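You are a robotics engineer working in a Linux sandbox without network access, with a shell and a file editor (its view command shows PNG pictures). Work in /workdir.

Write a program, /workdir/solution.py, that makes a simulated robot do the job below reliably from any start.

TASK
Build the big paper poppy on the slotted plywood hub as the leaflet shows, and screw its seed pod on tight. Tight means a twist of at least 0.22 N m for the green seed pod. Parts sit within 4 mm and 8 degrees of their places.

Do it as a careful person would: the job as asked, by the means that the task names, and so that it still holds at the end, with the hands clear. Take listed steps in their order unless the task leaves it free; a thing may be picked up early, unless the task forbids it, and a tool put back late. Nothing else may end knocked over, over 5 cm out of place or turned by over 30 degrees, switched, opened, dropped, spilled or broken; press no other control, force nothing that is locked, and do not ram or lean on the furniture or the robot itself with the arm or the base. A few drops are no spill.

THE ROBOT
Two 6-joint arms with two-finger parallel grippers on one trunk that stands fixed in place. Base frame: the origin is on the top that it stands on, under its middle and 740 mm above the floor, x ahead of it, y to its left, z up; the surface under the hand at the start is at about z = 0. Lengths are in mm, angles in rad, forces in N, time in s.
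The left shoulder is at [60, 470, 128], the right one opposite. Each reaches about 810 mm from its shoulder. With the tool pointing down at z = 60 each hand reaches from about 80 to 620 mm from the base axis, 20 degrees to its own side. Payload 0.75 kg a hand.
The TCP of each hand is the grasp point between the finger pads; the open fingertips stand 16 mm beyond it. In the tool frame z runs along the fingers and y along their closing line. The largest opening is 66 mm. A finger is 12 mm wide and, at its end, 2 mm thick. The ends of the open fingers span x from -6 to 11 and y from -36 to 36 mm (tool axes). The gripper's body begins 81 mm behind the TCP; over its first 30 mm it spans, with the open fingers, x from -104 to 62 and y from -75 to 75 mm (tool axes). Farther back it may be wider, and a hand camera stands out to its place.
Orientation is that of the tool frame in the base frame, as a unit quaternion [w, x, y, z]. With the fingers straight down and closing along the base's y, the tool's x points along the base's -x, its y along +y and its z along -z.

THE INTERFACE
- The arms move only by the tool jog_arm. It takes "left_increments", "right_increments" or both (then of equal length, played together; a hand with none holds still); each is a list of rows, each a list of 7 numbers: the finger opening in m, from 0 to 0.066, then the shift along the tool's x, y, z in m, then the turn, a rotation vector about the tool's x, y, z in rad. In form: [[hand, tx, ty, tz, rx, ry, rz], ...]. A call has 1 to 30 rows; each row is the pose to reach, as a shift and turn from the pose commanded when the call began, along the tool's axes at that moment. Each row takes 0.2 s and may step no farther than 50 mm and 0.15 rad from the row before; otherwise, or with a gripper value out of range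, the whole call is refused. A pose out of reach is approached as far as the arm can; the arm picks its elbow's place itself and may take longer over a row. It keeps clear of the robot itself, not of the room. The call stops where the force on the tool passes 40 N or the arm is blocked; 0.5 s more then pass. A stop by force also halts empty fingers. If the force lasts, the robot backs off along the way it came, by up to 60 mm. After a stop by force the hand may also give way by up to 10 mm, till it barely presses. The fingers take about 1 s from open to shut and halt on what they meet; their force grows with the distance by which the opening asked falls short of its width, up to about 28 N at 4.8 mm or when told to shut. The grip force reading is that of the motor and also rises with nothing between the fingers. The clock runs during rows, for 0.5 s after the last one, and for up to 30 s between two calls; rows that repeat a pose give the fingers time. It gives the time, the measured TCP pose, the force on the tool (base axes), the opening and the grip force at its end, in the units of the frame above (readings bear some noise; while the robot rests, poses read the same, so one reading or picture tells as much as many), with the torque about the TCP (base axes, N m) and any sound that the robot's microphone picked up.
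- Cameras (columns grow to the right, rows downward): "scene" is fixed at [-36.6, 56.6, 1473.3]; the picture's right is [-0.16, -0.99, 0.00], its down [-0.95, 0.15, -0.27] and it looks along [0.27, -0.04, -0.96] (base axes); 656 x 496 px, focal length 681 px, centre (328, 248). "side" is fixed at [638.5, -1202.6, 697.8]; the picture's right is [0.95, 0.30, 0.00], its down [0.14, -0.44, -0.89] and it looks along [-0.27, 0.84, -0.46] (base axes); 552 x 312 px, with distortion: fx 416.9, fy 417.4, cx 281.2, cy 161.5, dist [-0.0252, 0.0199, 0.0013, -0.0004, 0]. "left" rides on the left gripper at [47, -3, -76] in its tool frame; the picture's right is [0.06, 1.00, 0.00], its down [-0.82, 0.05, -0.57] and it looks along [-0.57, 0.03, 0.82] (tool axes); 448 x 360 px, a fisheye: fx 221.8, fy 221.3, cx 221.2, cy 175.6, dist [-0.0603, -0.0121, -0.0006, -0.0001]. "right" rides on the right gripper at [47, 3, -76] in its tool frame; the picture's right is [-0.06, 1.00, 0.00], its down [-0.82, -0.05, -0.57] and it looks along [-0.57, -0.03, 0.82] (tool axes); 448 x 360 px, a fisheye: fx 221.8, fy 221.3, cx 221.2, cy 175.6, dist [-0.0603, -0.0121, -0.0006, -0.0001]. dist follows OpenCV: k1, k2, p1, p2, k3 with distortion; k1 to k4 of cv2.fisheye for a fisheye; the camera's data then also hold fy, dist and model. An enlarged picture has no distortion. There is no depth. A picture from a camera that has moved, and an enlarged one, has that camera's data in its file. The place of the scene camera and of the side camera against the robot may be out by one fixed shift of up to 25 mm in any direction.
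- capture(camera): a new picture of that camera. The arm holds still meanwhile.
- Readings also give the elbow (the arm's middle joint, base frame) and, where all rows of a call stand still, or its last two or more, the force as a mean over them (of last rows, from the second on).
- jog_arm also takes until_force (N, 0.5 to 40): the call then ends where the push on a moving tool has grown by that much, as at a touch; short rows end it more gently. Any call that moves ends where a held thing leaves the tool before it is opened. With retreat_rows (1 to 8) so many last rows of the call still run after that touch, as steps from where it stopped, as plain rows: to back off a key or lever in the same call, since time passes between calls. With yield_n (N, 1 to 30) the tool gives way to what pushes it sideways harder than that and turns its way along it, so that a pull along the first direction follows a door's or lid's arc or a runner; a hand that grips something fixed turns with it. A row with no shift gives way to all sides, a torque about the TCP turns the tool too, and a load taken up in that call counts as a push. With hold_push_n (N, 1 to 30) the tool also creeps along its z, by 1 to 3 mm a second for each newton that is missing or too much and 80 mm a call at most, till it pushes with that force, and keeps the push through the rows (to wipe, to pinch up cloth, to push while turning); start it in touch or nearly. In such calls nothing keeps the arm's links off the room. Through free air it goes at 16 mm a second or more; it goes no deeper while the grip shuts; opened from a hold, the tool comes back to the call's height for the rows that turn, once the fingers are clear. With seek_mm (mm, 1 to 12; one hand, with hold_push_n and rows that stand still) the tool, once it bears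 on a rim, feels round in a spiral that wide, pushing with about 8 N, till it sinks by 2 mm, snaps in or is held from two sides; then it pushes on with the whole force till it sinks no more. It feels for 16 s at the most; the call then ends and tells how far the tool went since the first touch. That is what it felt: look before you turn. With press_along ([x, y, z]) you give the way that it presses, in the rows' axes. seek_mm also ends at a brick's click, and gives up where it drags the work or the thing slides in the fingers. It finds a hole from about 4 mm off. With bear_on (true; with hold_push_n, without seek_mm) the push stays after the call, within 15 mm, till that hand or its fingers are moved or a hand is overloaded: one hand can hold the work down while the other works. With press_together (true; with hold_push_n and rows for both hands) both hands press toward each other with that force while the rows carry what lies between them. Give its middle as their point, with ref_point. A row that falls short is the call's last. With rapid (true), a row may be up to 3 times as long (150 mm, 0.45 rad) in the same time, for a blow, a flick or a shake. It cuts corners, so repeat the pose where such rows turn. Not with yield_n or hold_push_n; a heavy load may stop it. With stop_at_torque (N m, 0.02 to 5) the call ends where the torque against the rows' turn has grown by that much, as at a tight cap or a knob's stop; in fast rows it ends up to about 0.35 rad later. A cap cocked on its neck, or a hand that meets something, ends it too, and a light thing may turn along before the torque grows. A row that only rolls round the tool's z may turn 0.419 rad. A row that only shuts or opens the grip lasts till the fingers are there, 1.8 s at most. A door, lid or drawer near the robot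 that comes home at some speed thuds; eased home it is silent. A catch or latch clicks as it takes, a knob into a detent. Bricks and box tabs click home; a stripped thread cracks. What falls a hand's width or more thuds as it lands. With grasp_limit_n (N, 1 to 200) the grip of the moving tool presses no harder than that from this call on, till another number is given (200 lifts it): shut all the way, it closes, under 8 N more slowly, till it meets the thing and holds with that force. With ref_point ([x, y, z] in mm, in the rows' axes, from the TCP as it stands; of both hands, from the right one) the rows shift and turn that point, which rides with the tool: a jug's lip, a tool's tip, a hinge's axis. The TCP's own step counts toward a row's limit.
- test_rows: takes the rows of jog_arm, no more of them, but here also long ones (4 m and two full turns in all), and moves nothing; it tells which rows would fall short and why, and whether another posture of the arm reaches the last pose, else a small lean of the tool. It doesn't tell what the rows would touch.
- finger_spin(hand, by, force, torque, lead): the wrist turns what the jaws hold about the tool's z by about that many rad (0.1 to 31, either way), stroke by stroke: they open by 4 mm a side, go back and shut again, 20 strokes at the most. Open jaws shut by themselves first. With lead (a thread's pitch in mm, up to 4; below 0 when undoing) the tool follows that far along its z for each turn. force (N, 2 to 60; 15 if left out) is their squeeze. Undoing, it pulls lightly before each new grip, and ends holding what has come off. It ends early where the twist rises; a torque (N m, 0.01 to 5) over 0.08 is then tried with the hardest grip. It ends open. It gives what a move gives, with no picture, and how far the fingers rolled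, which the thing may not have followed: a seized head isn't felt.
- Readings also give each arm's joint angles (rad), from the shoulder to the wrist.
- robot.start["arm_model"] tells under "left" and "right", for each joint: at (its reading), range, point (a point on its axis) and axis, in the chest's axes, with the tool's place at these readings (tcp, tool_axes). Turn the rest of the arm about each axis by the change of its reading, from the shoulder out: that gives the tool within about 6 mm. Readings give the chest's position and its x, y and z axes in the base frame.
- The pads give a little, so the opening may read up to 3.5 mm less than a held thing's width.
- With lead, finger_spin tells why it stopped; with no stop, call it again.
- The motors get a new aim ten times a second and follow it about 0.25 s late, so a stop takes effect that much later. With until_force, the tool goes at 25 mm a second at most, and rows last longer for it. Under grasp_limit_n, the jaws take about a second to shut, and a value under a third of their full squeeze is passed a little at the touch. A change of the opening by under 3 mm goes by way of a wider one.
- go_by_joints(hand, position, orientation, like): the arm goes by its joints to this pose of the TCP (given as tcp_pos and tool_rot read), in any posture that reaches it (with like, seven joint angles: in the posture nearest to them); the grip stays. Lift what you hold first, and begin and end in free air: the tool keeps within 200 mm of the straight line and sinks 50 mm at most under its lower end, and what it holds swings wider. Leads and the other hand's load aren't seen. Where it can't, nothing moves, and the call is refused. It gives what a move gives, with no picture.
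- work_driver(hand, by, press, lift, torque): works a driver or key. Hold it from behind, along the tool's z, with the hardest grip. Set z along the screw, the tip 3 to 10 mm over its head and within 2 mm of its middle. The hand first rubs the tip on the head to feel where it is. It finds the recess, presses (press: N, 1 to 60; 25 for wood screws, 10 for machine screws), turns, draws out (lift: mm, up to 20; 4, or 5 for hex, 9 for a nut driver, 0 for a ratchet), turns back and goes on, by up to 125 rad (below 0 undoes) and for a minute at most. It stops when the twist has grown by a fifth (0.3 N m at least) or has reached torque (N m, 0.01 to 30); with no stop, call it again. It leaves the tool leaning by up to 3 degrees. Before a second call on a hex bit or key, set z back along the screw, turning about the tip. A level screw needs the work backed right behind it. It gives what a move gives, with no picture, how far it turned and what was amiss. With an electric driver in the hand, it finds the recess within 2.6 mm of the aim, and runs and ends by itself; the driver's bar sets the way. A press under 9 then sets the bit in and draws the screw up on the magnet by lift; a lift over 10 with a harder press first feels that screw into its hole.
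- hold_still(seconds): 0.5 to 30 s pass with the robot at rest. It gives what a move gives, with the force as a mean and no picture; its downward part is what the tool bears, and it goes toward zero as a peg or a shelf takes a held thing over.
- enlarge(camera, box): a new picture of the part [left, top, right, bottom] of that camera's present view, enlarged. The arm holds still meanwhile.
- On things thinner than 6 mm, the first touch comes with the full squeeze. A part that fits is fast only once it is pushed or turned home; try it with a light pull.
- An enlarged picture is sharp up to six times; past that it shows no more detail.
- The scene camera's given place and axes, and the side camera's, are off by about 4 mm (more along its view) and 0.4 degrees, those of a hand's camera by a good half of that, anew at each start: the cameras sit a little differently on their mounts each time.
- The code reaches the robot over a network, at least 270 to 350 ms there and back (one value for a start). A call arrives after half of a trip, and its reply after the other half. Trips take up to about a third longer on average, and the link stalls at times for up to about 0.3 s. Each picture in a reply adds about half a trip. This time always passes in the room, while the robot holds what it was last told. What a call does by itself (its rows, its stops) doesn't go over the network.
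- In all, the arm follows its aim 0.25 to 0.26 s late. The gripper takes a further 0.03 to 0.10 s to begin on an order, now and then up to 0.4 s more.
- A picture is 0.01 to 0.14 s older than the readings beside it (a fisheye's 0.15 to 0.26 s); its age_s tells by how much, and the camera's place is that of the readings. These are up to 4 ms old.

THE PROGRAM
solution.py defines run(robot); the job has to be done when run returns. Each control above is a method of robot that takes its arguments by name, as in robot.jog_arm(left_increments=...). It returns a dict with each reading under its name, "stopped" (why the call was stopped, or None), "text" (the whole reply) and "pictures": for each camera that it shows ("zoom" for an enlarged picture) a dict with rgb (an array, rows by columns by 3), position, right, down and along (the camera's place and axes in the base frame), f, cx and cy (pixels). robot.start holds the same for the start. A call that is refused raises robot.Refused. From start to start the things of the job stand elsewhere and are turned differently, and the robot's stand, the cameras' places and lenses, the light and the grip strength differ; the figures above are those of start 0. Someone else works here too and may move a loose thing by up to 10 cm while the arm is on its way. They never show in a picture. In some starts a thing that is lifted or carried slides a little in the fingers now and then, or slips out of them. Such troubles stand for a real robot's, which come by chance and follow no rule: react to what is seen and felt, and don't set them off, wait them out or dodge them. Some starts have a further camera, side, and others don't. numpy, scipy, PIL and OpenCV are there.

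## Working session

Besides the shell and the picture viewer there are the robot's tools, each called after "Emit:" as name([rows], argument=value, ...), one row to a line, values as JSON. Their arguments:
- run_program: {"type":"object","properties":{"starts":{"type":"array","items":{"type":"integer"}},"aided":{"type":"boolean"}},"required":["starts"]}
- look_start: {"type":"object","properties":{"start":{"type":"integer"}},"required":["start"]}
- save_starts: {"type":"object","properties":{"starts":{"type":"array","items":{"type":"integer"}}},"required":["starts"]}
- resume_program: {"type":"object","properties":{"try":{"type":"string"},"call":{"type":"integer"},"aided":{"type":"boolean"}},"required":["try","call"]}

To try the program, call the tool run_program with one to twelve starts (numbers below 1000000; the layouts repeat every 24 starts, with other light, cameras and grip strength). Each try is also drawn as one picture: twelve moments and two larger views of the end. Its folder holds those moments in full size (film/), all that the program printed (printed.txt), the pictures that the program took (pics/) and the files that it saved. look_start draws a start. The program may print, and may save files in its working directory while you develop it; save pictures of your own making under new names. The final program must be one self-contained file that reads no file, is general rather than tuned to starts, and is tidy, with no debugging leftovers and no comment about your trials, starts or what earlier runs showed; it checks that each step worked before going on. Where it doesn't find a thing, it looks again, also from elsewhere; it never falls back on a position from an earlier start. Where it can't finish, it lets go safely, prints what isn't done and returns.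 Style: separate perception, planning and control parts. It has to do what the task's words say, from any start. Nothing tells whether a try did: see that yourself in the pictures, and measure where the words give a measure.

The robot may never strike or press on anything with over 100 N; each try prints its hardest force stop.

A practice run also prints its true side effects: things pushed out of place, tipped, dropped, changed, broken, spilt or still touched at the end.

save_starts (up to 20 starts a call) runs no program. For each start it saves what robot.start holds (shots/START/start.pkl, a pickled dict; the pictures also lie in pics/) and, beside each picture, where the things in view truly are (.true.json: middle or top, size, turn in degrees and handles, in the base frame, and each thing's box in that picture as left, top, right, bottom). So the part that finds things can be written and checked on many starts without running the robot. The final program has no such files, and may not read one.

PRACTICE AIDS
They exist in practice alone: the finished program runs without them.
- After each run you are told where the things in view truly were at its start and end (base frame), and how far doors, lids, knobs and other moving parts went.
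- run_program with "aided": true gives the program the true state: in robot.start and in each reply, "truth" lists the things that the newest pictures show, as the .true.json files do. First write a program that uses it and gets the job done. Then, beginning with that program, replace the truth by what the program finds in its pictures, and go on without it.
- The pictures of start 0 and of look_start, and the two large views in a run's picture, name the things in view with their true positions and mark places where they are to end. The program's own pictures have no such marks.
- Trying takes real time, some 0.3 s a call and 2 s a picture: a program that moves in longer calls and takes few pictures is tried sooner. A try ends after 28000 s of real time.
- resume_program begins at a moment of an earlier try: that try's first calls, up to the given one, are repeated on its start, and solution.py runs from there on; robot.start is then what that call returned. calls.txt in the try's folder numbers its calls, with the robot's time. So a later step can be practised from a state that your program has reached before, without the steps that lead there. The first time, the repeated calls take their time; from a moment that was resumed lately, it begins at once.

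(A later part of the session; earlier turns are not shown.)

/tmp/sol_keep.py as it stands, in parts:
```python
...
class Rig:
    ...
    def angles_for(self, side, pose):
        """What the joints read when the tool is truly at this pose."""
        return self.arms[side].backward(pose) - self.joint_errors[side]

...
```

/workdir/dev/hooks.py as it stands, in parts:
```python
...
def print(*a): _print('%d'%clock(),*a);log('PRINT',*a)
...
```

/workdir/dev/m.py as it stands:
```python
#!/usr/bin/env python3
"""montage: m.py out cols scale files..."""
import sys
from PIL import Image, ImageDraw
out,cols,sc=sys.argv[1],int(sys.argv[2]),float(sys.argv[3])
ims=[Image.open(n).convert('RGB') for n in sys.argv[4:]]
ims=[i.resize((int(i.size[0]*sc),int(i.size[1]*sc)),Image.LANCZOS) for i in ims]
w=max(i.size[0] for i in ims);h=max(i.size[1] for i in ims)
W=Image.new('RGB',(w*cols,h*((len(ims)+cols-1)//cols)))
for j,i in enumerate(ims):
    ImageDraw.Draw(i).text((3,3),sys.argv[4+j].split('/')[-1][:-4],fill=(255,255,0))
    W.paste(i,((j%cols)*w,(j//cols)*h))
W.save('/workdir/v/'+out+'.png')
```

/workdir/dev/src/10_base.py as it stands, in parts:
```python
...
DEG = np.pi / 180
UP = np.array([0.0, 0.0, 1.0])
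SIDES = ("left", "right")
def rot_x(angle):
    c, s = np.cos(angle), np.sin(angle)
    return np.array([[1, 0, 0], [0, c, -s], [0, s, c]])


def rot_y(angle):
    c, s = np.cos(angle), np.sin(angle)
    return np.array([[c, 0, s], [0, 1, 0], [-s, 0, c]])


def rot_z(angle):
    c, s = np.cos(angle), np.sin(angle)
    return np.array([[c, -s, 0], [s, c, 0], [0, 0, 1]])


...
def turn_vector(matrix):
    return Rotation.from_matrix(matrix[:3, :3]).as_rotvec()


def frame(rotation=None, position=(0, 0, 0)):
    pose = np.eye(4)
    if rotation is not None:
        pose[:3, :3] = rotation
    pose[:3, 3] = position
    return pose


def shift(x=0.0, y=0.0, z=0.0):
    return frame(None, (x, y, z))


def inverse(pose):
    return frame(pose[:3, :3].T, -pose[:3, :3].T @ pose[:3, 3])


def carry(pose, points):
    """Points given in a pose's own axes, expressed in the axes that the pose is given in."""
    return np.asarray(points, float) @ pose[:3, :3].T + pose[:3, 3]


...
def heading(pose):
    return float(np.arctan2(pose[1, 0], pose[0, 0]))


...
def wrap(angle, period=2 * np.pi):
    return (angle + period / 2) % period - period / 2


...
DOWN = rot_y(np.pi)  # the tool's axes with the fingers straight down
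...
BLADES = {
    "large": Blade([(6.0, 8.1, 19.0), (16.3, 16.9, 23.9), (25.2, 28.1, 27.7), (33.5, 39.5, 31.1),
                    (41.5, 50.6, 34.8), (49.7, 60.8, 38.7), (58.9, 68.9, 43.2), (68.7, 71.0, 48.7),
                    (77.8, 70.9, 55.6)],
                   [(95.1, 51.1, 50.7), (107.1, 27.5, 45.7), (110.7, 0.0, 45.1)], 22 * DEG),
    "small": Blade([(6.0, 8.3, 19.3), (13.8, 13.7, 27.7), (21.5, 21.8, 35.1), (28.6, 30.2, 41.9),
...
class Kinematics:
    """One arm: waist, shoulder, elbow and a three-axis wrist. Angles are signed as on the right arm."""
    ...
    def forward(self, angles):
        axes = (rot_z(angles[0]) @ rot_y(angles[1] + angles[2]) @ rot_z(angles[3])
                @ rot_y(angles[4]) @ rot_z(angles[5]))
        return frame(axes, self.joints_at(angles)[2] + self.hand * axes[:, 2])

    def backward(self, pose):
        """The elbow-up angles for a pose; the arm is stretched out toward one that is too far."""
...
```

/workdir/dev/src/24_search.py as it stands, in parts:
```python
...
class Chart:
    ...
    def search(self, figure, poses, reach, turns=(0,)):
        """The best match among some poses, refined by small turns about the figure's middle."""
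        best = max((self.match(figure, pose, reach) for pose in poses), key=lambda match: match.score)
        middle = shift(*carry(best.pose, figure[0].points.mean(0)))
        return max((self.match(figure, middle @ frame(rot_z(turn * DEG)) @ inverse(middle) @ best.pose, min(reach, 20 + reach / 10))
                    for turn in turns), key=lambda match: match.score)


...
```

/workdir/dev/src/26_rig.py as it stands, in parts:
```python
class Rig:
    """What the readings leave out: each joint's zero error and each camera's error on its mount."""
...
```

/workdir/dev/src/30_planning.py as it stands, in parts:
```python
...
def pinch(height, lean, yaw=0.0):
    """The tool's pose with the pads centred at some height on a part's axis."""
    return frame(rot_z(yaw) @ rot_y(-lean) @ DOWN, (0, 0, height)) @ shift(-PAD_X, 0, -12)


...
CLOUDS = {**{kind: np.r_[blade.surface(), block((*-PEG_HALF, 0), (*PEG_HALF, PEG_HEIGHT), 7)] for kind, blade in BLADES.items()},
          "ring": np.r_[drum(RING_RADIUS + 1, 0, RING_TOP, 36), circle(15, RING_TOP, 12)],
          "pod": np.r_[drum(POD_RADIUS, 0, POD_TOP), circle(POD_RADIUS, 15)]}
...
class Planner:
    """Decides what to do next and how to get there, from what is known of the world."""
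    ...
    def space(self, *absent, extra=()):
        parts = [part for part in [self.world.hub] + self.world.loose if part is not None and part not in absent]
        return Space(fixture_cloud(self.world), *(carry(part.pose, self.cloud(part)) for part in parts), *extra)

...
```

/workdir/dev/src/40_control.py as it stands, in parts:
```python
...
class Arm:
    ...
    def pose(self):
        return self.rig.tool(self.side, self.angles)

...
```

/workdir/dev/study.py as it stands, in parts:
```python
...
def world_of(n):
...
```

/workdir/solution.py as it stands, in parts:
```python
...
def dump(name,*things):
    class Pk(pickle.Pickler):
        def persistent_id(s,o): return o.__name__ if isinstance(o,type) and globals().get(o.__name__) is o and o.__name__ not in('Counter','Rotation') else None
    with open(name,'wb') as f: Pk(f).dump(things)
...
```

```bash
cd /workdir/dev; cat study.py a_near.py lib.py hooks.py dbg.py build.sh
```

```text
exec(open('/workdir/dev/lib.py').read())
import sys
T=pickle.load(open('truth.pkl','rb'))
st=pickle.load(open('/workdir/shots/0/start.pkl','rb'));rig=Rig(st)
def world_of(n):
    w=World()
    for t in T[n]:
        nm=t['name'];p=truth_pose(t)
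        if 'hub' in nm: w.hub=Part('hub',p)
        elif 'board' in nm: w.boards.append(Board(p,(t['size'][0]/2,t['size'][1]/2)))
        elif 'petal' in nm: w.loose.append(Part(nm.split()[0],p))
        elif nm=='leaflet': w.leaflet=p@frame(rot_z(np.pi/2))@shift(-82,0,0)
        elif 'ring' in nm or 'pod' in nm: w.loose.append(Part(nm.split()[-1],shift(*p[:3,3])))
    g=np.zeros((800,450),bool);g[60:740,30:420]=True;g[:160,300:]=False;w.ground=g
    if w.leaflet is None: w.leaflet=shift(530,0,0)
    return w
def picture(w,pl):
    im=np.full((330,560,3),255,'u1')
    def dots(pts,col):
        for x,y,z in pts:
            u,v=int(280-y/2.5),int(290-x/2.5)
            if 0<=u<559 and 0<=v<329: im[v:v+2,u:u+2]=col
    dots(fixture_cloud(w),(190,190,190))
    for p in w.loose+[w.hub]: dots(carry(p.pose,pl.cloud(p)),dict(large=(200,0,0),small=(255,150,0),ring=(0,0,0),pod=(0,180,0),hub=(120,80,0))[p.kind])
    if pl.site is not None: dots(carry(pl.site,flower_cloud(range(8))[::3]),(0,100,255))
    return im
if __name__=='__main__':
  for n in map(int,sys.argv[1:]):
    rs=np.random.RandomState(n);w=world_of(n%24);pl=Planner(rig,w);log=[];tm=[];h0=w.hub.pose[:2,3].copy()
    for k in range(30):
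        if not w.open_places(): break
        if n>=24 and k==(n//24*3+n)%9:
            for _ in range(200):
                p=rs.choice(w.loose+[w.hub]);q=shift(*rs.uniform(-75,75,2))@p.pose
                if p.kind in BLADES: q=shift(*q[:2,3])@BLADES[p.kind].lying(heading(q)+rs.uniform(-.5,.5))
                c=carry(q,pl.cloud(p))
                if plan_gap(c,pl.space(p).points)>8 and min(np.linalg.norm(q[:2,3]-a.shoulder[:2]) for a in rig.arms.values())<600 and c[:,0].min()>-40: p.pose=q;log.append('['+p.kind+']');break
        t0=time.time();m=pl.next_move();tm.append(time.time()-t0)
        if k==0: Image.fromarray(picture(w,pl)).save(f'/tmp/pl{n}.png')
        if m is None: log.append('STUCK');Image.fromarray(picture(w,pl)).save(f'/tmp/stuck{n}.png');break
        if m.place is None: m.part.pose=shift(*rs.normal(0,2,2))@m.goal;log.append('%s:%s>(%d,%d)%.1f'%(m.side[0],m.part.kind[0],*m.goal[:2,3],m.cost))
        else: w.hub.pose=shift(*rs.normal(0,1.5,2))@w.hub.pose@frame(rot_z(rs.normal(0,.015)));w.fitted.add(m.place);w.loose.remove(m.part);log.append(m.side[0].upper()+str(m.place)[0]+('(%.1f)'%m.cost if m.cost>1 else ''))
    print(n,len(log),'t%.0f/%.0f'%(max(tm),sum(tm)),' '.join(log),flush=True)
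from study import *
def dist(k,a):
    x,y,z=carry(inverse(k.forward(a)),(*k.shoulder[:2],26));return np.linalg.norm((x,max(abs(y)-31,0),z+54))
for n in range(24):
    w=world_of(n)
    for p in w.loose:
        for side in SIDES:
            k=rig.arms[side];o=(p.pose[:3,3]-k.shoulder)[:2];r=np.linalg.norm(o)
            if r>235: continue
            res=[]
            for g in GRASPS[p.kind]:
                a=rig.angles_for(side,p.pose@g.tool)
                if min((a-k.low).min(),(k.high-a).min(),a[4]-.4)>.04: res.append((round(dist(k,a)),g.fits,round(np.degrees(np.arcsin(g.tool[0,2])))))
            res.sort(reverse=True)
            if not res or res[0][0]<215: print(n,p.kind,side,'r %.0f'%r,'yaw-bearing %.0f'%(wrap(heading(p.pose)-np.arctan2(o[1],o[0]))/DEG),'tilt %.0f'%(tilt(p.pose)/DEG),res[:2],[x for x in res if x[1]][:1])
import glob
for _f in sorted(glob.glob('/workdir/dev/src/*.py'))+['/workdir/dev/dbg.py']:
    exec(compile(open(_f).read(),_f,'exec'))
import json
def restore(path):
    class Up(pickle.Unpickler):
        def persistent_load(s,n): return globals()[n]
    return Up(open(path,'rb')).load()
def load_pic(path):
    p=json.load(open(path[:-4]+'.json'));p['rgb']=np.array(Image.open(path).convert('RGB'));return p


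# ---------------------------------------------------------------- dev-only tracing
import traceback
_B=[None];_K=[0];_VIEWS=[]
def clock():
    return max(a.reply.get('clock',0) for a in _B[0].arms.values()) if _B[0] else 0
def fmt(x):
    if isinstance(x,Fit): return 'sh%.2f/%d'%(x.share,x.count)
    if isinstance(x,np.ndarray): return P(x) if x.shape==(4,4) else D(x) if x.shape==(6,) else str(x.round(1))
    if isinstance(x,(float,np.floating)): return '%.2f'%x
    return str(x)
_LOG=[]
def log(*a):
    with open('log.txt','a') as f: f.write('%4d '%clock()+' '.join(map(fmt,a))+'\n')
_TRUTH=[[]]
class Spy:
    def __init__(s,r,start=None): s._r=r;s.start=start or r.start;s.Refused=r.Refused;s.n=0
    def __getattr__(s,n):
        f=getattr(s._r,n)
        def g(**k):
            r=f(**k);s.n+=1
            if r.get('truth'): _TRUTH[0]=truth_things(r)
            extra=[l for l in r.get('text','').split('\n') if l and not l.startswith(('left_','right_','chest','clock','stops so far')) and 'joints allow' not in l and (not r.get('stopped') or r['stopped'] not in l)]
            if n in('jog_arm','go_by_joints') and (r.get('stopped') or extra): log('   robot:',str(r.get('stopped'))[:130],' / '.join(extra)[:260])
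            return r
        return g
def nearest_truth(kind,pose):
    c=[truth_pose(t) for t in _TRUTH[0] if kind in t['name'] and 'board' not in t['name']]
    if not c: return ''
    b=min(c,key=lambda q:distance(q,pose));return 'T'+P(b)
_refine=refine
_Q=[False]
def refine(view,outline,pose,doubt,reach):
    if _Q[0]: return _refine(view,outline,pose,doubt,reach)
    f=_refine(view,outline,pose,doubt,reach);_K[0]+=1;who=sys._getframe(1).f_code.co_name;who2=sys._getframe(2).f_code.co_name
    name='f%03d_%s'%(_K[0],who2 if who.startswith(('fit_petal','fit_supp')) else who)
    draw(view,name,[(outline,pose,(0,255,255)),(outline,f.pose,(255,0,255))]);log('   ',name,f,P(f.pose),'d',difference(pose,f.pose));return f
import sys
def wrap_method(cls,name,after=None,before=None):
    f=getattr(cls,name)
    def g(self,*a,**k):
        if before: before(self,*a,**k)
        r=f(self,*a,**k)
        if after: after(self,r,*a,**k)
        return r
    setattr(cls,name,g)
def mv(m): return 'None' if m is None else '%s %s %s->%s %s cost %.1f lean %.0f'%(m.side,m.part.kind,P(m.part.pose),m.place,P(m.goal),m.cost,np.degrees(np.arccos(-m.grasp.tool[2,2])))
wrap_method(Planner,'next_move',lambda s,r:log('PLAN',mv(r)))
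wrap_method(Planner,'onward',lambda s,r,m,g:log('  onward',None if r is None else (r.place,r.goal[:2,3].round()),'grip',difference(inverse(m.grasp.tool),g)))
wrap_method(Builder,'inspect',lambda s,r,m:log('  inspected',P(m.part.pose),nearest_truth(m.part.kind,m.part.pose)))
wrap_method(Builder,'measure_seat',lambda s,r,a:log('  offset',r,'kin',s.offset(a)))
wrap_method(Builder,'measure_grip',lambda s,r,a:log('  grip',r,difference(inverse(s.move.grasp.tool),s.grip),nearest_truth(s.move.part.kind,a.pose@s.grip),P(a.pose@s.grip)))
wrap_method(Builder,'measure_pod',lambda s,r,a,h:log('  pod height',r,P(s.world.hub.pose),nearest_truth('pod',a.pose)))
wrap_method(Arm,'roll',lambda s,r,a,*x,**k:log('  roll',a,x,k,'stopped',r,'j6',s.angles[5],'Mz',s.moment[2],s.force,'z',s.pose[2,3]) if k or abs(a)<.3 else 0)
_sl=sight_loose
def dump(name,*things):
    class Pk(pickle.Pickler):
        def persistent_id(s,o): return o.__name__ if isinstance(o,type) and globals().get(o.__name__) is o and o.__name__ not in('Counter','Rotation') else None
    with open(name,'wb') as f: Pk(f).dump(things)
def sight_loose(view,world,part):
    v=copy.copy(view);v.rgb=v.rgb.astype(np.float16);_K[0]+=1;dump('loose%03d.pkl'%_K[0],v,world,part,_TRUTH[0])
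    return _sl(view,world,part)
_sh=sight_held
def sight_held(view,kind,grip,roughly):
    v=copy.copy(view);v.rgb=v.rgb.astype(np.float16);dump('held%03d.pkl'%_K[0],v,kind,grip,roughly,_TRUTH[0])
    _Q[0]=True;r=_sh(view,kind,grip,roughly);_Q[0]=False;_K[0]+=1
    draw(view,'f%03d_held'%_K[0],[(OUTLINES[kind],view.tool@grip,(0,255,255))]+([(OUTLINES[kind],view.tool@r,(255,0,255))] if r is not None else []))
    log('    f%03d_held'%_K[0],None if r is None else difference(grip,r));return r
_sf=sight_fitted
def sight_fitted(view,world,place,*a):
    r=_sf(view,world,place,*a);h=world.hub.pose@RESTING[place][1]
    if not a: log('  confirm',place,None if r is None else difference(h,r),nearest_truth(RESTING[place][0],h))
    return r
wrap_method(Builder,'let_go',lambda s,r,a:0,lambda s,a:log('  let go',s.offset(a) if s.move.place is not None else '',a.force))
wrap_method(Arm,'grip',lambda s,r,o:log('  gap',s.gap,s.reply[s.side+'_gripper_force']) if o==0 else 0)
wrap_method(Rig,'calibrate',lambda s,r,h:log('CAL',r[0],r[1],*[(s.joint_errors[x]/DEG).round(1).tolist() for x in SIDES],nearest_truth('hub',r[0])))
def _held(s,tag): 
    b=_B[0];log('  '+tag,b.offset(s) if b.grip is not None and b.move.place is not None else s.pose[:3,3],s.force)
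for _n in('sink','seek','bear_down'): wrap_method(Arm,_n,lambda s,r,*a,_n=_n,**k:_held(s,_n))
_ci=Arm.close_in
def close_in(self,goal,point,within,tries=5):
    ms=[];send=self.send
    def spy(c): send(c);ms.append((carry(self.pose,point)-carry(goal,point)).round(1).tolist())
    self.send=spy
    try: _ci(self,goal,point,within,tries)
    finally: del self.send
    log('  close_in',*ms)
Arm.close_in=close_in
_S=[0]
def _rev(s,r,view):
    _S[0]+=1;c=Chart(view,World.LOW,World.HIGH);parts=[s.hub]*(s.hub is not None)+s.loose
    items=[(s.figure(p),p.pose) for p in parts]+[(board_figure(b.half),b.pose) for b in s.boards]+([([Patch(leaflet_face(),'card',True)],s.leaflet)] if s.leaflet is not None else [])
    Image.fromarray(chart_image(c.material,c,items)).save('s%02d.png'%_S[0]);log('SURVEY',_S[0],'missing',s.missing(),'hub',s.hub.pose if s.hub else None)
wrap_method(World,'review',_rev)
def snapshot(b):
    robot=b.robot;holders=[b,b.eyes,*b.arms.values()]
    for h in holders: h.robot=None
    rep={s:a.reply for s,a in b.arms.items()}
    for a in b.arms.values(): a.reply={k:v for k,v in a.reply.items() if k!='pictures'}
    def plainify(o):
        if isinstance(o,(Builder,Rig,World,Planner,Eyes,Arm,Kinematics,Part,Board)): return None
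    import io
    class Pk(pickle.Pickler):
        def persistent_id(s,o): return o.__name__ if isinstance(o,type) and globals().get(o.__name__) is o and o.__name__ not in('Counter','Rotation') else None
    try:
        with open('state%04d.pkl'%(robot.n+_N0[0]),'wb') as f: Pk(f).dump((b,robot.start))
    except Exception as e: log('snapshot failed',e)
    for h in holders: h.robot=robot
    log('STEP call',robot.n+_N0[0],'fitted',sorted(map(str,b.world.fitted)))
def restore(path):
    class Up(pickle.Unpickler):
        def persistent_load(s,n): return globals()[n]
    return Up(open(path,'rb')).load()
_N0=[0]
wrap_method(Builder,'step',None,snapshot)
_print=print
def print(*a): _print('%d'%clock(),*a);log('PRINT',*a)
RESUME=None
def run(robot):
    try:
        if RESUME:
            b,start=restore(RESUME);spy=Spy(robot,start);_N0[0]=int(RESUME[-8:-4]);_B[0]=b
            for h in [b,b.eyes,*b.arms.values()]: h.robot=spy
            b.work()
        else:
            b=Builder(Spy(robot));_B[0]=b;b.build()
        print(b.report())
    except Exception:
        print(traceback.format_exc()[-1200:])

# ---------------------------------------------------------------- dev-only hooks
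import pickle, time, os
from PIL import Image
np.set_printoptions(precision=2, suppress=True, linewidth=200)
_N = [0]
def draw(view, name, items=()):
    k = 2 if view.size[0] < 500 else 1
    im = np.clip(view.rgb, 0, 255).astype('u1').copy()
    edge = cv2.morphologyEx(view.covered, cv2.MORPH_GRADIENT, np.ones((2, 2))) > 0
    im[edge] = (0, 120, 255)
    im = cv2.resize(im, None, fx=k, fy=k, interpolation=cv2.INTER_CUBIC)
    for outline, pose, col in items:
        m = outline(carry(inverse(pose), view.pose[:3, 3])); u = view.project(carry(pose, m.points))
        for p in ((u[view.shows(u)] + .5) * k - .5): cv2.circle(im, (int(p[0] * 8), int(p[1] * 8)), 10, col, -1, cv2.LINE_AA, 3)
    Image.fromarray(im).save(f'{name}.jpg', quality=88)
def P(pose):
    return '[%.1f %.1f %.1f | yaw %.1f tilt %.1f]' % (*pose[:3, 3], heading(pose) / DEG, tilt(pose) / DEG)
def D(d): return '(%.1f %.1f %.1f deg, %.2f %.2f %.2f mm)' % (*(d[:3] / DEG), *d[3:])
def truth_things(reply):
    t = reply.get('truth'); return (t['things'] if isinstance(t, dict) else t) if t else []
def truth_pose(t):
    n = t['name']; c = np.array(t['centre']); yaw = t['yaw'] * DEG
    if 'petal' in n and 'board' not in n:
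        off = (52.5, 0, 28.5) if 'large' in n else (42.5, 0, 44.5)
        return frame(rot_z(yaw) @ rot_y(t['tilt'] * DEG), c) @ shift(*(-np.array(off)))
    return frame(rot_z(yaw), c - (0, 0, t['size'][2] / 2))
CH_COL=np.array([(90,90,120),(60,150,140),(240,230,200),(200,0,40),(255,60,0),(255,150,0),(0,0,0),(120,255,0),(130,90,30)],'u1')
def chart_image(material,chart,items):
    im=CH_COL[material].copy()
    for fig,pose in items:
        for p in chart.polygons(fig,pose): cv2.polylines(im,[p],True,(255,0,255),1,shift=3)
    return np.ascontiguousarray(im.transpose(1,0,2)[::-1,::-1])
#!/bin/bash
# build.sh [extra files...]  -> ../solution.py
cd /workdir/dev; cat src/*.py "$@" > ../solution.py; python3 -m py_compile ../solution.py && wc -l ../solution.py; date
```

```bash
cd /workdir/dev; python3 a_near.py; python3 - <<'E'
exec(open('/workdir/dev/lib.py').read())
st=pickle.load(open('/workdir/shots/0/start.pkl','rb'));rig=Rig(st);k=rig.arms['right']
print(k.low,k.high,k.shoulder,k.upper,k.fore,k.hand,k.crank)
E
cat a_map3.py | head -60; cat src/26_rig.py
```

```text
1 large left r 166 yaw-bearing -48 tilt 17 [(188, True, -12), (183, True, -4)] [(188, True, -12)]
2 ring left r 174 yaw-bearing 59 tilt 0 [(214, True, -14), (206, True, -23)] [(214, True, -14)]
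3 small right r 154 yaw-bearing 55 tilt 41 [(189, True, -12), (185, True, -4)] [(189, True, -12)]
5 small right r 175 yaw-bearing 60 tilt 41 [(202, True, -12), (199, True, -4)] [(202, True, -12)]
8 large left r 157 yaw-bearing -7 tilt 22 [(212, True, -12), (206, True, -4)] [(212, True, -12)]
9 large left r 169 yaw-bearing -73 tilt 22 [(171, True, -12), (169, True, -4)] [(171, True, -12)]
10 large left r 157 yaw-bearing -12 tilt 24 [(212, True, -12), (206, True, -4)] [(212, True, -12)]
10 small right r 184 yaw-bearing 80 tilt 41 [(186, True, -12), (184, True, -4)] [(186, True, -12)]
11 large left r 152 yaw-bearing 48 tilt 22 [(180, True, -12), (175, True, -4)] [(180, True, -12)]
13 large left r 197 yaw-bearing 92 tilt 22 [(179, True, 20), (179, True, 12)] [(179, True, 20)]
14 small right r 142 yaw-bearing -75 tilt 46 [(159, True, -12), (157, True, -4)] [(159, True, -12)]
15 small right r 204 yaw-bearing 118 tilt 41 [(190, False, 60), (188, True, 60)] [(188, True, 60)]
16 large left r 153 yaw-bearing 51 tilt 22 [(178, True, -12), (173, True, -4)] [(178, True, -12)]
16 large left r 116 yaw-bearing -41 tilt 22 [(153, True, -12), (148, True, -4)] [(153, True, -12)]
16 small right r 140 yaw-bearing -57 tilt 41 [(174, True, -12), (171, True, -4)] [(174, True, -12)]
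17 large left r 139 yaw-bearing 58 tilt 22 [(159, True, -12), (155, True, -4)] [(159, True, -12)]
17 small right r 140 yaw-bearing 1 tilt 27 [(202, True, -12), (196, True, -4)] [(202, True, -12)]
19 small right r 210 yaw-bearing -93 tilt 41 [(192, True, -4), (192, True, -12)] [(192, True, -4)]
23 small right r 212 yaw-bearing -80 tilt 41 [(212, True, -12), (210, True, -4)] [(212, True, -12)]
[-3.05 -1.82  0.03 -3.05 -1.83 -3.05] [3.05 1.22 2.87 3.05 2.2  3.05] [  60.1 -470.   128. ] 305.8862533687972 300.0140496710112 199.73930509541682 0.19586448526003608
from lib import *
rows=pickle.load(open('maprows.pkl','rb'))
st=pickle.load(open('/workdir/shots/0/start.pkl','rb'));rig=Rig(st)
Ps=[];
for side,b,roll,lean,zz,rad,_,pose,a in rows:
    q=shift(*-rig.arms[side].shoulder*(1,1,0))@pose;Ps.append(q)
Ps=np.array(Ps)
def f(v):
    x0,y0,z0,h,R=v
    c=np.einsum('nij,ni->nj',Ps[:,:3,:3],np.array([0,0,h])-Ps[:,:3,3])
    d=c-np.c_[np.full(len(c),x0),np.clip(c[:,1],-y0,y0),np.full(len(c),z0)]
    return np.linalg.norm(d,axis=1)-R
r=least_squares(f,[0,40,-80,50,130],loss='soft_l1',f_scale=3);e=f(r.x);print(r.x,e.std(),np.percentile(e,[0,5,25,50,75,95,100]))
A=np.array([r[8] for r in rows])
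for i in np.argsort(-e)[:16]: print('%.2f %.0f %.0f %.0f %.1f'%(rows[i][2],rows[i][3]/DEG,rows[i][4],rows[i][5],e[i]),rows[i][8].round(2))
def g(v):
    n=len(v)//5;out=[]
    for k in range(n):
        out.append(f(v[5*k:5*k+5]))
    return np.min(out,0)
best=None
rs=np.random.RandomState(0)
for t in range(30):
    x0=np.r_[[0,40,-80,50,130]+rs.randn(5)*20,[0,20,-60,0,170]+rs.randn(5)*20]
    r=least_squares(g,x0,loss='soft_l1',f_scale=3)
    if best is None or r.cost<best.cost: best=r
e=g(best.x);print(best.x.round(1),e.std(),np.percentile(e,[0,5,25,50,75,95,100]))
for i in np.argsort(-e)[:10]: print('%.2f %.0f %.0f %.0f %.1f'%(rows[i][2],rows[i][3]/DEG,rows[i][4],rows[i][5],e[i]),rows[i][8].round(2))


class Rig:
    """What the readings leave out: each joint's zero error and each camera's error on its mount."""

    JOINT_DOUBT = np.array([1.5, 1.0, 1.0, 3.0, 2.0, 4.0]) * DEG
    MOUNT_DOUBT = np.array([0.25 * DEG] * 3 + [2.2, 2.2, 4.0])
    SIGHT_DOUBT = np.array([0.15 * DEG] * 3 + [0.4] * 3)

    def __init__(self, start):
        chest = np.array(start["chest position"], float)
        self.arms = {side: Kinematics(start["arm_model"][side], chest) for side in SIDES}
        tools = {side: self.arms[side].forward(six_angles(start["arm_model"][side]["at"], side)) for side in SIDES}
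        self.mounts = {side: inverse(tools[side]) @ camera_pose(start["pictures"][side]) for side in SIDES}
        self.joint_errors = {side: np.zeros(6) for side in SIDES}
        self.mount_errors = {side: np.zeros(6) for side in SIDES}
        self.scene_shift = np.zeros(3)
        self.gains = {camera: white_balance(picture) for camera, picture in start["pictures"].items()}
        self.sightings, self.fingertips = [], {}
        for side in SIDES:
            self.sight_fingertips(side, start["pictures"][side], start[side + "_opening"])

    def sight_fingertips(self, side, picture, opening):
        """Find a camera's error on its mount from where the fingertips are in its picture."""
        view = View(picture, self.mounts[side], self.gains[side])
        fit = align(view, fingertip_outline(opening), np.eye(4), [0.2 * DEG] * 3 + [4, 3, 5], (8, 6, 4, 3, 2, 1, 0.5, 0.5))
        if fit.share > 0.8:
            self.fingertips[side] = inverse(view.pose) @ fit.pose
            self.mount_errors[side] = difference(self.mounts[side], inverse(self.fingertips[side]))

    def read_angles(self, side, reply):
        """An arm's joint readings, trimmed by the reading of the TCP, which is the finer one."""
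        angles, forward = six_angles(reply[side + "_joint angles"], side), self.arms[side].forward
        here = forward(angles)[:3, 3]
        rates = np.array([forward(angles + step)[:3, 3] - here for step in np.eye(6) / 1000]).T * 1000
        return angles + rates.T @ np.linalg.solve(rates @ rates.T + 150 ** 2 * np.eye(3), reply[side + "_tcp_pos"] - here)

    def tool(self, side, angles):
        """Where the tool truly is when the joints read these angles."""
        return self.arms[side].forward(angles + self.joint_errors[side])

    def angles_for(self, side, pose):
        """What the joints read when the tool is truly at this pose."""
        return self.arms[side].backward(pose) - self.joint_errors[side]

    def mount(self, side):
        return self.mounts[side] @ nudge(self.mount_errors[side])

    def view(self, camera, picture):
        if camera not in SIDES:
            return View(picture, shift(*self.scene_shift) @ camera_pose(picture), self.gains[camera])
        angles = self.arms[camera].backward(camera_pose(picture) @ inverse(self.mounts[camera]))
        return View(picture, self.tool(camera, angles) @ self.mount(camera), self.gains[camera], angles, self.tool(camera, angles))

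    def add_sighting(self, side, view, fit):
        doubt = np.sqrt(4 * np.diag(np.linalg.inv(fit.firmness)) + self.SIGHT_DOUBT ** 2)
        self.sightings.append((side, view.angles, inverse(view.pose) @ fit.pose, doubt))

    def calibrate(self, hub):
        """Fit the errors so that all sightings show one hub that lies flat on the table.

        Gives its pose, and the worst misfit as a multiple of what is to be expected.
        """
        def adopt(values):
            for side, block_of_values in zip(SIDES, values[:24].reshape(2, 12)):
                self.joint_errors[side] = block_of_values[:6] * self.JOINT_DOUBT
                self.mount_errors[side] = block_of_values[6:] * self.MOUNT_DOUBT
            return frame(rot_z(heading(hub) + values[26] * DEG), (*(hub[:2, 3] + values[24:26]), 0))

        def misfit(values):
            pose = adopt(values)
            return np.concatenate([values[:24], values[24:] / 50] + [
                difference(pose, self.tool(side, angles) @ self.mount(side) @ seen) / doubt
                for side, angles, seen, doubt in self.sightings] + [
                carry(self.mount(side) @ seen, (PAD_X, 0, FINGER_TIP)) / 0.7 - np.divide((PAD_X, 0, FINGER_TIP), 0.7)
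                for side, seen in self.fingertips.items()])
        result = least_squares(misfit, np.zeros(27), loss="soft_l1", f_scale=2.5, max_nfev=30)
        return adopt(result.x), np.abs(result.fun).max()


def six_angles(readings, side):
    """The angles of an arm's six moving joints; the left arm mirrors the right one."""
    angles = np.delete(np.array(readings, float), 2)
    return angles * (-1, 1, 1, -1, 1, -1) if side == "left" else angles
```

```bash
cd /workdir/dev; ls /workdir/shots/16/pics /workdir/; python3 m.py o 3 0.9 /workdir/shots/16/pics/000_scene.png /workdir/shots/14/pics/000_scene.png /workdir/shots/17/pics/000_scene.png /workdir/shots/9/pics/000_scene.png /workdir/shots/13/pics/000_scene.png /workdir/shots/11/pics/000_scene.png
```

```text
/workdir/:
__pycache__
dev
pics
runs
shots
solution.py
start0
v

/workdir/shots/16/pics:
000_left.json
000_left.png
000_left.true.json
000_right.json
000_right.png
000_right.true.json
000_scene.json
000_scene.png
000_scene.true.json
000_side.json
000_side.png
000_side.true.json
```

View /workdir/v/o.png

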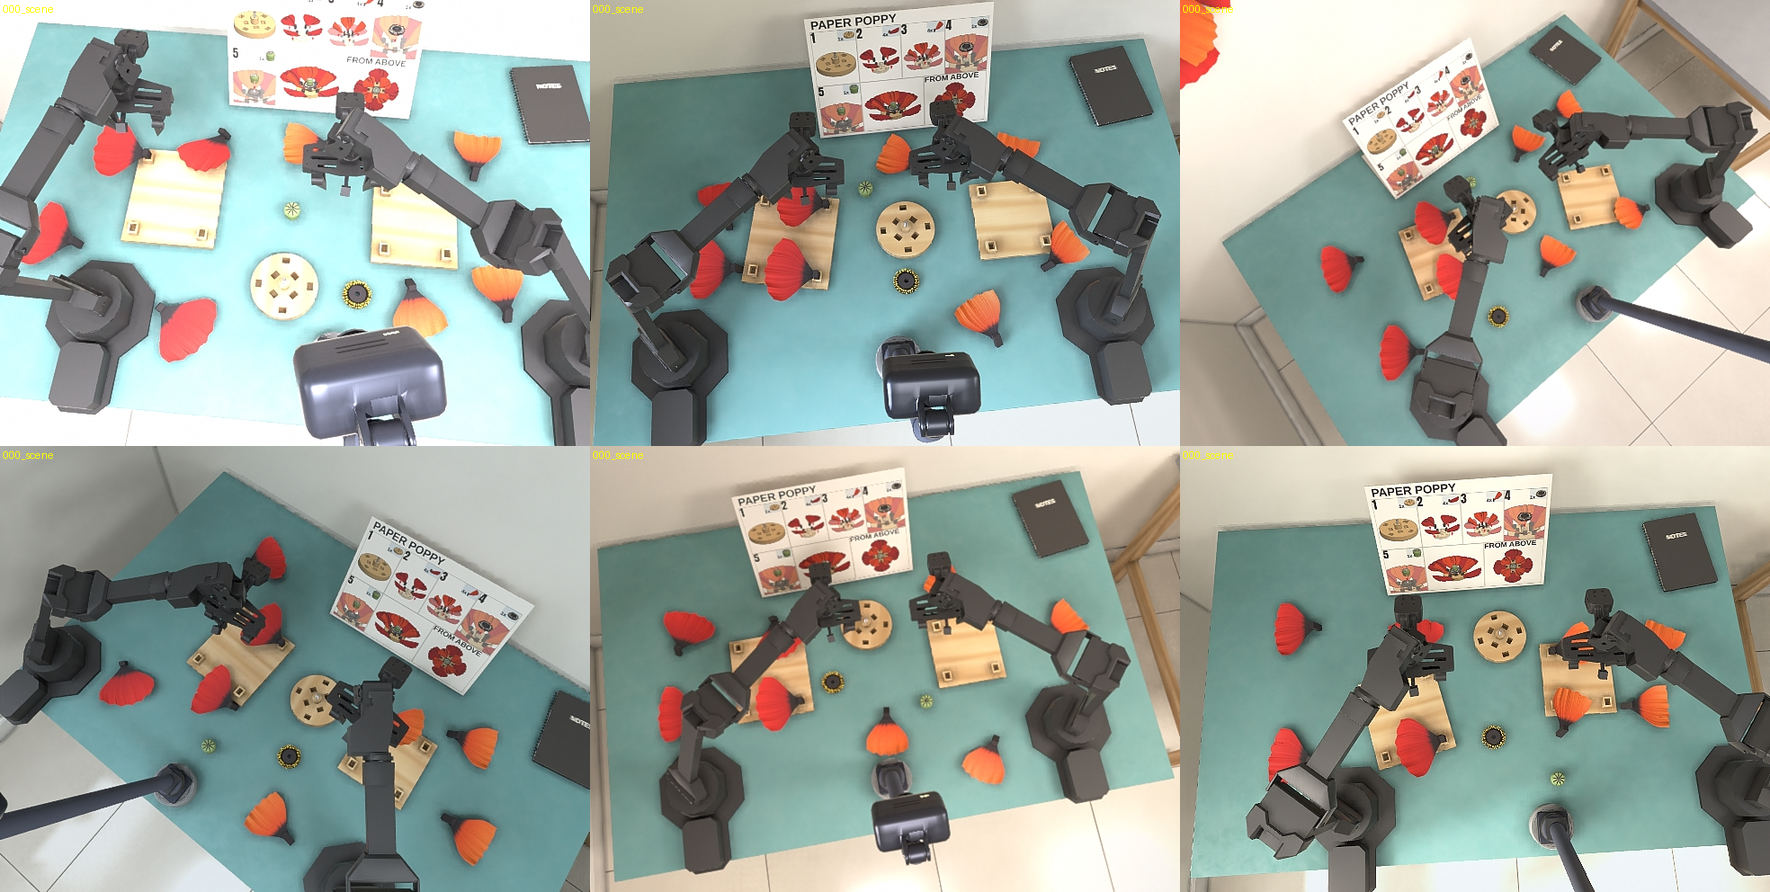

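```bash
cd /workdir/dev; cat > a_near2.py <<'E'
from study import *
def dist(k,a):
    x,y,z=carry(inverse(k.forward(a)),(*k.shoulder[:2],26));return np.linalg.norm((x,max(abs(y)-31,0),z+54))
def about(R,p): return shift(*p)@frame(R)@shift(*-np.array(p))
for n in (1,3,9,10,11,13,14,15,16,17,19):
    w=world_of(n);pl=Planner(rig,w)
    for p in w.loose:
        if p.kind not in BLADES: continue
        for side in SIDES:
            k=rig.arms[side];o=(p.pose[:3,3]-k.shoulder)[:2];r=np.linalg.norm(o)
            if r>215: continue
            own=CLOUDS[p.kind];sp=pl.space(p,extra=[carry(p.pose,own[np.hypot(own[:,0],own[:,1])>16])])
            out={}
            for lean in range(-36,61,8):
              for rev in (0,1):
                base=pinch(26,-lean*DEG,np.pi) if rev else pinch(26,lean*DEG)
                for roll in (0,-12,12,-24,24):
                  for yaw in (0,-20,20):
                    pit=BLADES[p.kind].rest_pitch
                    R=rot_y(-pit)@rot_z(yaw*DEG)@rot_x(roll*DEG)@rot_y(pit)
                    t=p.pose@about(R,(0,0,26))@base
                    a=rig.angles_for(side,t)
                    if min((a-k.low).min(),(k.high-a).min(),a[4]-.4)<.04: continue
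                    room=sp.room(k,a,t,15,34 if roll or yaw else 30,8.)
                    if room<0: continue
                    key=(abs(roll),abs(yaw),lean<-12)
                    e=(round(dist(k,a)),lean,rev,roll,yaw,round(room),round(a[2],2),round(a[4],2))
                    if e>out.get(key,(0,)): out[key]=e
            print(n,p.kind,side,'r %.0f'%r,'yb %.0f'%(wrap(heading(p.pose)-np.arctan2(o[1],o[0]))/DEG))
            print('    ',' '.join('%s:%d'%(''.join(map(str,map(int,kk))),out[kk][0]) for kk in sorted(out)),'best',max(out.values(),default=None))
E
python3 a_near2.py
```

```text
1 large left r 166 yb -48
     000:188 001:198 0200:202 0201:210 1200:195 1201:200 12200:207 12201:213 2400:200 24200:211 24201:217 best (217, -28, 1, -24, 20, 1, np.float64(2.17), np.float64(1.55))
3 small right r 154 yb 55
     000:189 0200:206 1200:190 12200:206 2400:191 24200:206 best (206, 4, 0, 24, -20, 2, np.float64(2.25), np.float64(1.43))
9 large left r 169 yb -73
     000:171 001:178 0200:188 0201:198 1200:182 1201:184 12200:196 12201:202 2400:193 24200:204 24201:207 best (207, -28, 1, -24, 20, 1, np.float64(2.18), np.float64(1.56))
9 small right r 170 yb -8
     000:242 0200:239 1200:235 12200:233 2400:222 24200:226 best (242, -12, 0, 0, 0, 1, np.float64(2.08), np.float64(1.6))
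10 large left r 157 yb -12
     000:212 001:217 0200:214 0201:227 1200:214 1201:221 12200:212 12201:222 2400:213 24200:211 24201:218 best (227, -36, 0, 0, 20, 1, np.float64(2.1), np.float64(1.66))
10 small right r 184 yb 80
     000:186 0200:201 1200:193 12200:209 2400:204 24200:215 best (215, 12, 0, 24, -20, 3, np.float64(2.23), np.float64(1.37))
11 large left r 152 yb 48
     000:180 001:191 0200:194 0201:207 1200:187 1201:191 12200:198 12201:206 2400:192 24200:202 24201:207 best (207, -28, 1, 24, -20, 1, np.float64(2.19), np.float64(1.57))
13 large left r 197 yb 92
     000:179 001:180 0200:195 0201:202 1200:194 1201:191 12200:206 12201:208 2400:209 24200:217 24201:217 best (217, -12, 1, 24, -20, 4, np.float64(2.22), np.float64(1.41))
13 small right r 188 yb 55
     000:220 0200:238 1200:222 12200:238 2400:223 24200:239 best (239, 4, 0, 24, -20, 2, np.float64(2.11), np.float64(1.49))
14 small right r 142 yb -75
     000:158 0200:173 1200:164 12200:180 2400:173 24200:185 best (185, 4, 1, -24, 20, 3, np.float64(2.31), np.float64(1.47))
15 large left r 190 yb -25
     000:241 001:249 0200:251 0201:256 1200:246 1201:250 12200:252 12201:254 2400:247 24200:252 24201:254 best (256, -20, 0, 0, 20, 2, np.float64(2.06), np.float64(1.59))
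15 small right r 204 yb 118
     000:190 0200:203 1200:202 12200:212 2400:214 24200:207 best (214, 60, 1, 24, 0, 2, np.float64(2.26), np.float64(1.29))
16 large left r 153 yb 51
     000:178 001:189 0200:192 0201:205 1200:186 1201:190 12200:197 12201:205 2400:191 24200:202 24201:207 best (207, -28, 1, 24, -20, 1, np.float64(2.19), np.float64(1.57))
16 large left r 116 yb -41
     000:153 001:165 0200:166 0201:178 1200:159 1201:164 12200:168 12201:177 2400:163 24200:171 24201:177 best (178, -36, 0, 0, 20, 1, np.float64(2.3), np.float64(1.54))
16 small right r 140 yb -57
     000:174 0200:184 1200:176 12200:189 2400:177 24200:189 best (189, 4, 1, -24, 20, 3, np.float64(2.31), np.float64(1.42))
17 large left r 139 yb 58
     000:159 001:168 0200:174 0201:186 1200:167 1201:171 12200:179 12201:187 2400:175 24200:185 24201:189 best (189, -28, 1, 24, -20, 1, np.float64(2.26), np.float64(1.54))
17 small right r 140 yb 1
     000:202 0200:194 1200:192 12200:188 2400:176 24200:181 best (202, -12, 0, 0, 0, 1, np.float64(2.32), np.float64(1.38))
19 large left r 177 yb -13
     000:228 001:242 0200:231 0201:245 1200:230 1201:237 12200:230 12201:240 2400:229 24200:229 24201:237 best (245, -36, 0, 0, 20, 1, np.float64(2.03), np.float64(1.67))
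19 small right r 210 yb -93
     000:192 0200:210 1200:205 12200:218 2400:220 24200:229 best (229, 12, 0, -24, 20, 0, np.float64(2.18), np.float64(1.38))
```

```bash
cd /workdir/dev; cat a_map.py; grep -l test_rows *.py; cat $(grep -l test_rows e*.py | tail -1); ls /workdir/runs | tail -30 | tr '\n' ' '
```

```text
from lib import *
import re
m=pickle.load(open('/workdir/runs/025_start0/map.pkl','rb'))
st=pickle.load(open('/workdir/shots/0/start.pkl','rb'));rig=Rig(st)
rows=[]
for side,b,roll,lean,zz,poses,t in m:
    k=re.search(r'\(row (\d+): ([^;]*); short by ([\d.]+) mm',t)
    if not k: rows.append((side,b,roll,lean,zz,None,t[:60],0));continue
    i=int(k[1])-1;r=np.linspace(350,60,30)[i]+float(k[3])
    kin=rig.arms[side];pose=poses[i].copy();o=np.array([np.cos(b),np.sin(b),0]);pose[:3,3]+=o*float(k[3])
    a=kin.backward(pose)
    rows.append((side,b,roll,lean,zz,r,k[2],pose,a))
from collections import Counter
print(Counter(r[6] for r in rows))
for r in sorted([r for r in rows if r[5]],key=lambda r:r[2])[::5]:
    print(r[0][0],r[1],'roll %.2f lean %.0f z %.0f -> r %.0f'%(r[2],r[3]/DEG,r[4],r[5]),r[6][-12:],r[8].round(2))
pickle.dump(rows,open('maprows.pkl','wb'))
print(rig.arms['right'].low,rig.arms['right'].high)
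018_start1 019_start1 020_start1 021_start10 021_start7 022_start7 023_start7 024_start0 024_start10 024_start3 024_start7 025_start0 026_start0 026_start1 026_start2 026_start3 026_start4 026_start5 026_start6 026_start7 027_start0 027_start11 027_start12 027_start13 027_start14 027_start15 027_start3 027_start4 027_start8 027_start9 
```

```bash
cd /workdir/dev; cat > e11.py <<'E'

import pickle
def run(robot):
    st=robot.start;kin=Kinematics(st["arm_model"]["right"],np.array(st["chest position"]))
    def pose_of(r):
        w,x,y,z=r["right_tool_rot"];return frame(Rotation.from_quat([x,y,z,w]).as_matrix(),r["right_tcp_pos"])
    a=np.array([0.6,0.1,1.9,0,1.14,0.]);p=kin.forward(a)
    x,y,z,w=Rotation.from_matrix(p[:3,:3]).as_quat().tolist()
    r=robot.go_by_joints(hand="right",position=p[:3,3].tolist(),orientation=[w,x,y,z]);print(r["right_tcp_pos"],p[:3,3])
    rs=np.random.RandomState(1);out=[]
    for i in range(500):
        b=rs.uniform(0.,1.3);lean=rs.uniform(-25,60)*DEG;sl=rs.uniform(-50,50)*DEG;roll=rs.uniform(-2.6,2.6);zz=rs.uniform(18,55)
        R=rot_z(b)@rot_y(lean)@rot_x(sl)@rot_z(roll)@DOWN
        o=np.array([np.cos(b),np.sin(b),0])
        poses=[frame(R,kin.shoulder*(1,1,0)+o*rr+zz*UP) for rr in np.linspace(330,40,30)]
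        rows=[np.r_[.03,s[:3,3]/1000,turn_vector(s)].tolist() for s in [inverse(p)@q for q in poses]]
        try: t=robot.test_rows(right_increments=rows)["text"]
        except robot.Refused as e: t='REF '+str(e)
        out.append((b,lean,sl,roll,zz,poses,t))
    pickle.dump(out,open('map.pkl','wb'));print(out[0][-1][:400])
E
cat src/10_base.py e11.py > ../solution.py
```

```text
(no output)
```

Emit:
run_program(starts=[0], aided=true)

```text
start 0: the program ran to its end; ended at 175 s after 501 calls; force stops 0; side effects: none; picture: runs/028_start0/film.png
truly, at the start (base frame, mm): slotted plywood hub middle [425.0, -102.0, 30.0], turned 90.0 degrees; large red petal middle [220.0, 317.0, 36.0], turned 104.0 degrees; large red petal middle [519.0, 356.0, 8.0], turned 90.0 degrees; large red petal middle [255.0, 175.0, 36.0], turned 104.0 degrees; large red petal middle [439.0, 183.0, 22.0], turned -162.0 degrees; small orange petal middle [271.0, -9.0, 9.0], turned -7.0 degrees; small orange petal middle [478.0, -261.0, 9.0], turned -78.0 degrees; small orange petal middle [50.0, -302.0, 9.0], turned -123.0 degrees; small orange petal middle [515.0, -406.0, 9.0], turned -104.0 degrees; black stamen ring middle [440.0, 27.0, 6.0], turned 145.0 degrees; green seed pod middle [180.0, -105.0, 15.0], turned -108.0 degrees; large petal board middle [334.0, 214.0, 14.0], turned -76.0 degrees; small petal board middle [354.0, -304.0, 14.0], turned -90.0 degrees; leaflet middle [682.0, 4.0, 133.0], turned -92.0 degrees
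truly, at the end (base frame, mm): slotted plywood hub middle [425.0, -102.0, 30.0], turned 90.0 degrees; large red petal middle [220.0, 317.0, 36.0], turned 104.0 degrees; large red petal middle [519.0, 356.0, 8.0], turned 90.0 degrees; large red petal middle [255.0, 175.0, 36.0], turned 104.0 degrees; large red petal middle [439.0, 183.0, 22.0], turned -162.0 degrees; small orange petal middle [271.0, -9.0, 9.0], turned -7.0 degrees; small orange petal middle [478.0, -261.0, 9.0], turned -78.0 degrees; small orange petal middle [50.0, -302.0, 9.0], turned -123.0 degrees; small orange petal middle [515.0, -406.0, 9.0], turned -104.0 degrees; black stamen ring middle [440.0, 27.0, 6.0], turned 145.0 degrees; green seed pod middle [180.0, -105.0, 15.0], turned -108.0 degrees; small petal board middle [354.0, -304.0, 14.0], turned -90.0 degrees; large petal board middle [334.0, 214.0, 14.0], turned -76.0 degrees; leaflet middle [682.0, 4.0, 133.0], turned -92.0 degrees
[357.3, -265.5, 87.3] [ 359.12439204 -265.42640681   96.00668217]
right hand would fall short: row 20, 21, 22, 23, 24, 25, 26, 27, 28, 29, 30 (row 20: the arm would meet the robot's body; short by 6.0 mm and 0.0 rad; no clear posture reaches the last pose from here)
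```

```bash
cd /workdir/dev; cat > a_map4.py <<'E'
from lib import *
import re
m=pickle.load(open('/workdir/runs/028_start0/map.pkl','rb'))
st=pickle.load(open('/workdir/shots/0/start.pkl','rb'));rig=Rig(st);kin=rig.arms['right']
rows=[];why=Counter()
for b,lean,sl,roll,zz,poses,t in m:
    k=re.search(r'\(row (\d+): ([^;]*); short by ([\d.]+) mm',t)
    if not k: why[t[:50]]+=1;continue
    i=int(k[1])-1;why[k[2],i==0]+=1
    if i==0 or 'body' not in k[2]: continue
    pose=poses[i].copy();o=np.array([np.cos(b),np.sin(b),0]);pose[:3,3]+=o*float(k[3])
    rows.append((lean,sl,roll,zz,pose,kin.backward(pose)))
print(why)
old=pickle.load(open('maprows.pkl','rb'))
Ps=np.array([shift(*-kin.shoulder*(1,1,0))@r[4] for r in rows]+[shift(*-rig.arms[r[0]].shoulder*(1,1,0))@r[7] for r in old if r[5]])
A=np.array([r[5] for r in rows]+[r[8] for r in old if r[5]])
pickle.dump((Ps,A),open('guard.pkl','wb'))
def f(v,Ps=Ps):
    x0,y0,z0,h,R=v
    c=np.einsum('nij,ni->nj',Ps[:,:3,:3],np.array([0,0,h])-Ps[:,:3,3])
    d=c-np.c_[np.full(len(c),x0),np.clip(c[:,1],-y0,y0),np.full(len(c),z0)]
    return np.linalg.norm(d,axis=1)-R
e=f([0,31,-54,26,161]);print(len(e),e.std(),np.percentile(e,[0,5,25,50,75,95,100]))
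for lo,hi in((0,2.2),(2.2,2.35),(2.35,2.5),(2.5,2.65),(2.65,2.8),(2.8,3.2)):
    s=(A[:,2]>lo)&(A[:,2]<=hi)
    if s.any(): print(lo,hi,s.sum(),np.percentile(e[s],[0,5,25,50,75,95,100]))
s=A[:,2]<2.65
r=least_squares(lambda v:f(v)[s],[0,31,-54,26,161],loss='soft_l1',f_scale=3);e=f(r.x);print(r.x,e[s].std(),np.percentile(e[s],[0,5,25,50,75,95,100]))
E
python3 a_map4.py
```

```text
Counter({("the arm would meet the robot's body", False): 479, ('joint 6 at its end (1 is at the shoulder)', True): 13, ('joint 6 at its end (1 is at the shoulder)', False): 8})
759 9.741564194448598 [-20.1  -10.74  -3.25   2.06   8.5   22.86  32.81]
2.2 2.35 99 [ 4.93  9.28 16.13 21.05 24.77 28.8  32.81]
2.35 2.5 167 [-14.72  -4.2    1.06   5.74  10.67  17.84  24.11]
2.5 2.65 224 [-20.1  -11.48  -4.27   0.37   3.42   8.63  16.42]
2.65 2.8 210 [-16.66 -12.13  -5.19  -1.41   2.52   8.14  16.56]
2.8 3.2 59 [-14.63 -12.52  -7.31  -0.82   6.45  21.65  24.96]
[  1.38  34.36 -15.28  50.44 136.29] 7.271171406057139 [-17.84 -10.66  -4.57  -0.28   5.1   10.73  33.98]
```

```bash
cd /workdir/dev; cat > a_map5.py <<'E'
from lib import *
Ps,A=pickle.load(open('guard.pkl','rb'))
def f(v):
    x0,y0,z0,h,R=v
    c=np.einsum('nij,ni->nj',Ps[:,:3,:3],np.array([0,0,h])-Ps[:,:3,3])
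    d=c-np.c_[np.full(len(c),x0),np.clip(c[:,1],-abs(y0),abs(y0)),np.full(len(c),z0)]
    return np.linalg.norm(d,axis=1)-R
def g(v): return np.min([f(v[5*k:5*k+5]) for k in range(len(v)//5)],0)
rs=np.random.RandomState(0)
for K in (2,3,4):
    best=None
    for t in range(40):
        x0=np.concatenate([[0,30,rs.uniform(-120,10),rs.uniform(0,120),150]+rs.randn(5)*15 for k in range(K)])
        for k in range(K): x0[5*k+4]+=np.percentile(f(x0[5*k:5*k+5]),30)
        r=least_squares(g,x0,loss='soft_l1',f_scale=2,max_nfev=60)
        if best is None or r.cost<best.cost: best=r
    e=g(best.x);print(K,best.x.round(1).reshape(-1,5).tolist(),np.bincount(np.argmin([f(v) for v in best.x.reshape(-1,5)],0)),e.std(),np.percentile(e,[0,1,5,25,50,75,95,99,100]))
E
python3 a_map5.py
```

```text
2 [[-2.2, 35.1, -66.9, 27.7, 161.9], [2.8, 33.4, 4.4, 61.5, 126.4]] [403 356] 5.618154214366181 [-16.68 -13.14 -10.14  -4.03   0.22   2.98   7.65  16.32  23.24]
3 [[73.6, -10.6, -50.3, -45.3, 140.5], [-2.3, 38.3, -62.4, 32.3, 156.3], [2.9, 33.1, 5.6, 61.4, 125.9]] [ 39 374 346] 5.129021446487816 [-17.51 -13.42  -9.9   -3.95   0.18   2.93   7.06   9.52  16.31]
4 [[71.4, -8.0, -51.9, -48.9, 146.0], [3.5, 33.2, 6.6, 61.2, 125.1], [-20.3, 50.6, -33.9, 37.7, 124.6], [1.4, 42.2, -64.9, 31.5, 153.1]] [ 37 324 131 267] 4.9458922666189284 [-18.26 -12.84  -9.43  -4.01   0.22   2.72   6.24   9.18  15.72]
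```

```bash
cd /workdir/dev; python3 - <<'E'
s=open('e11.py').read()
s=s.replace('    rs=np.random.RandomState(1)','    robot.jog_arm(right_increments=[[.024,0,0,0,0,0,0]]*8)\n    rs=np.random.RandomState(1)').replace('np.r_[.03,','np.r_[.024,').replace('range(500)','range(300)')
open('e11.py','w').write(s)
E
cat src/10_base.py e11.py > ../solution.py
```

```text
(no output)
```

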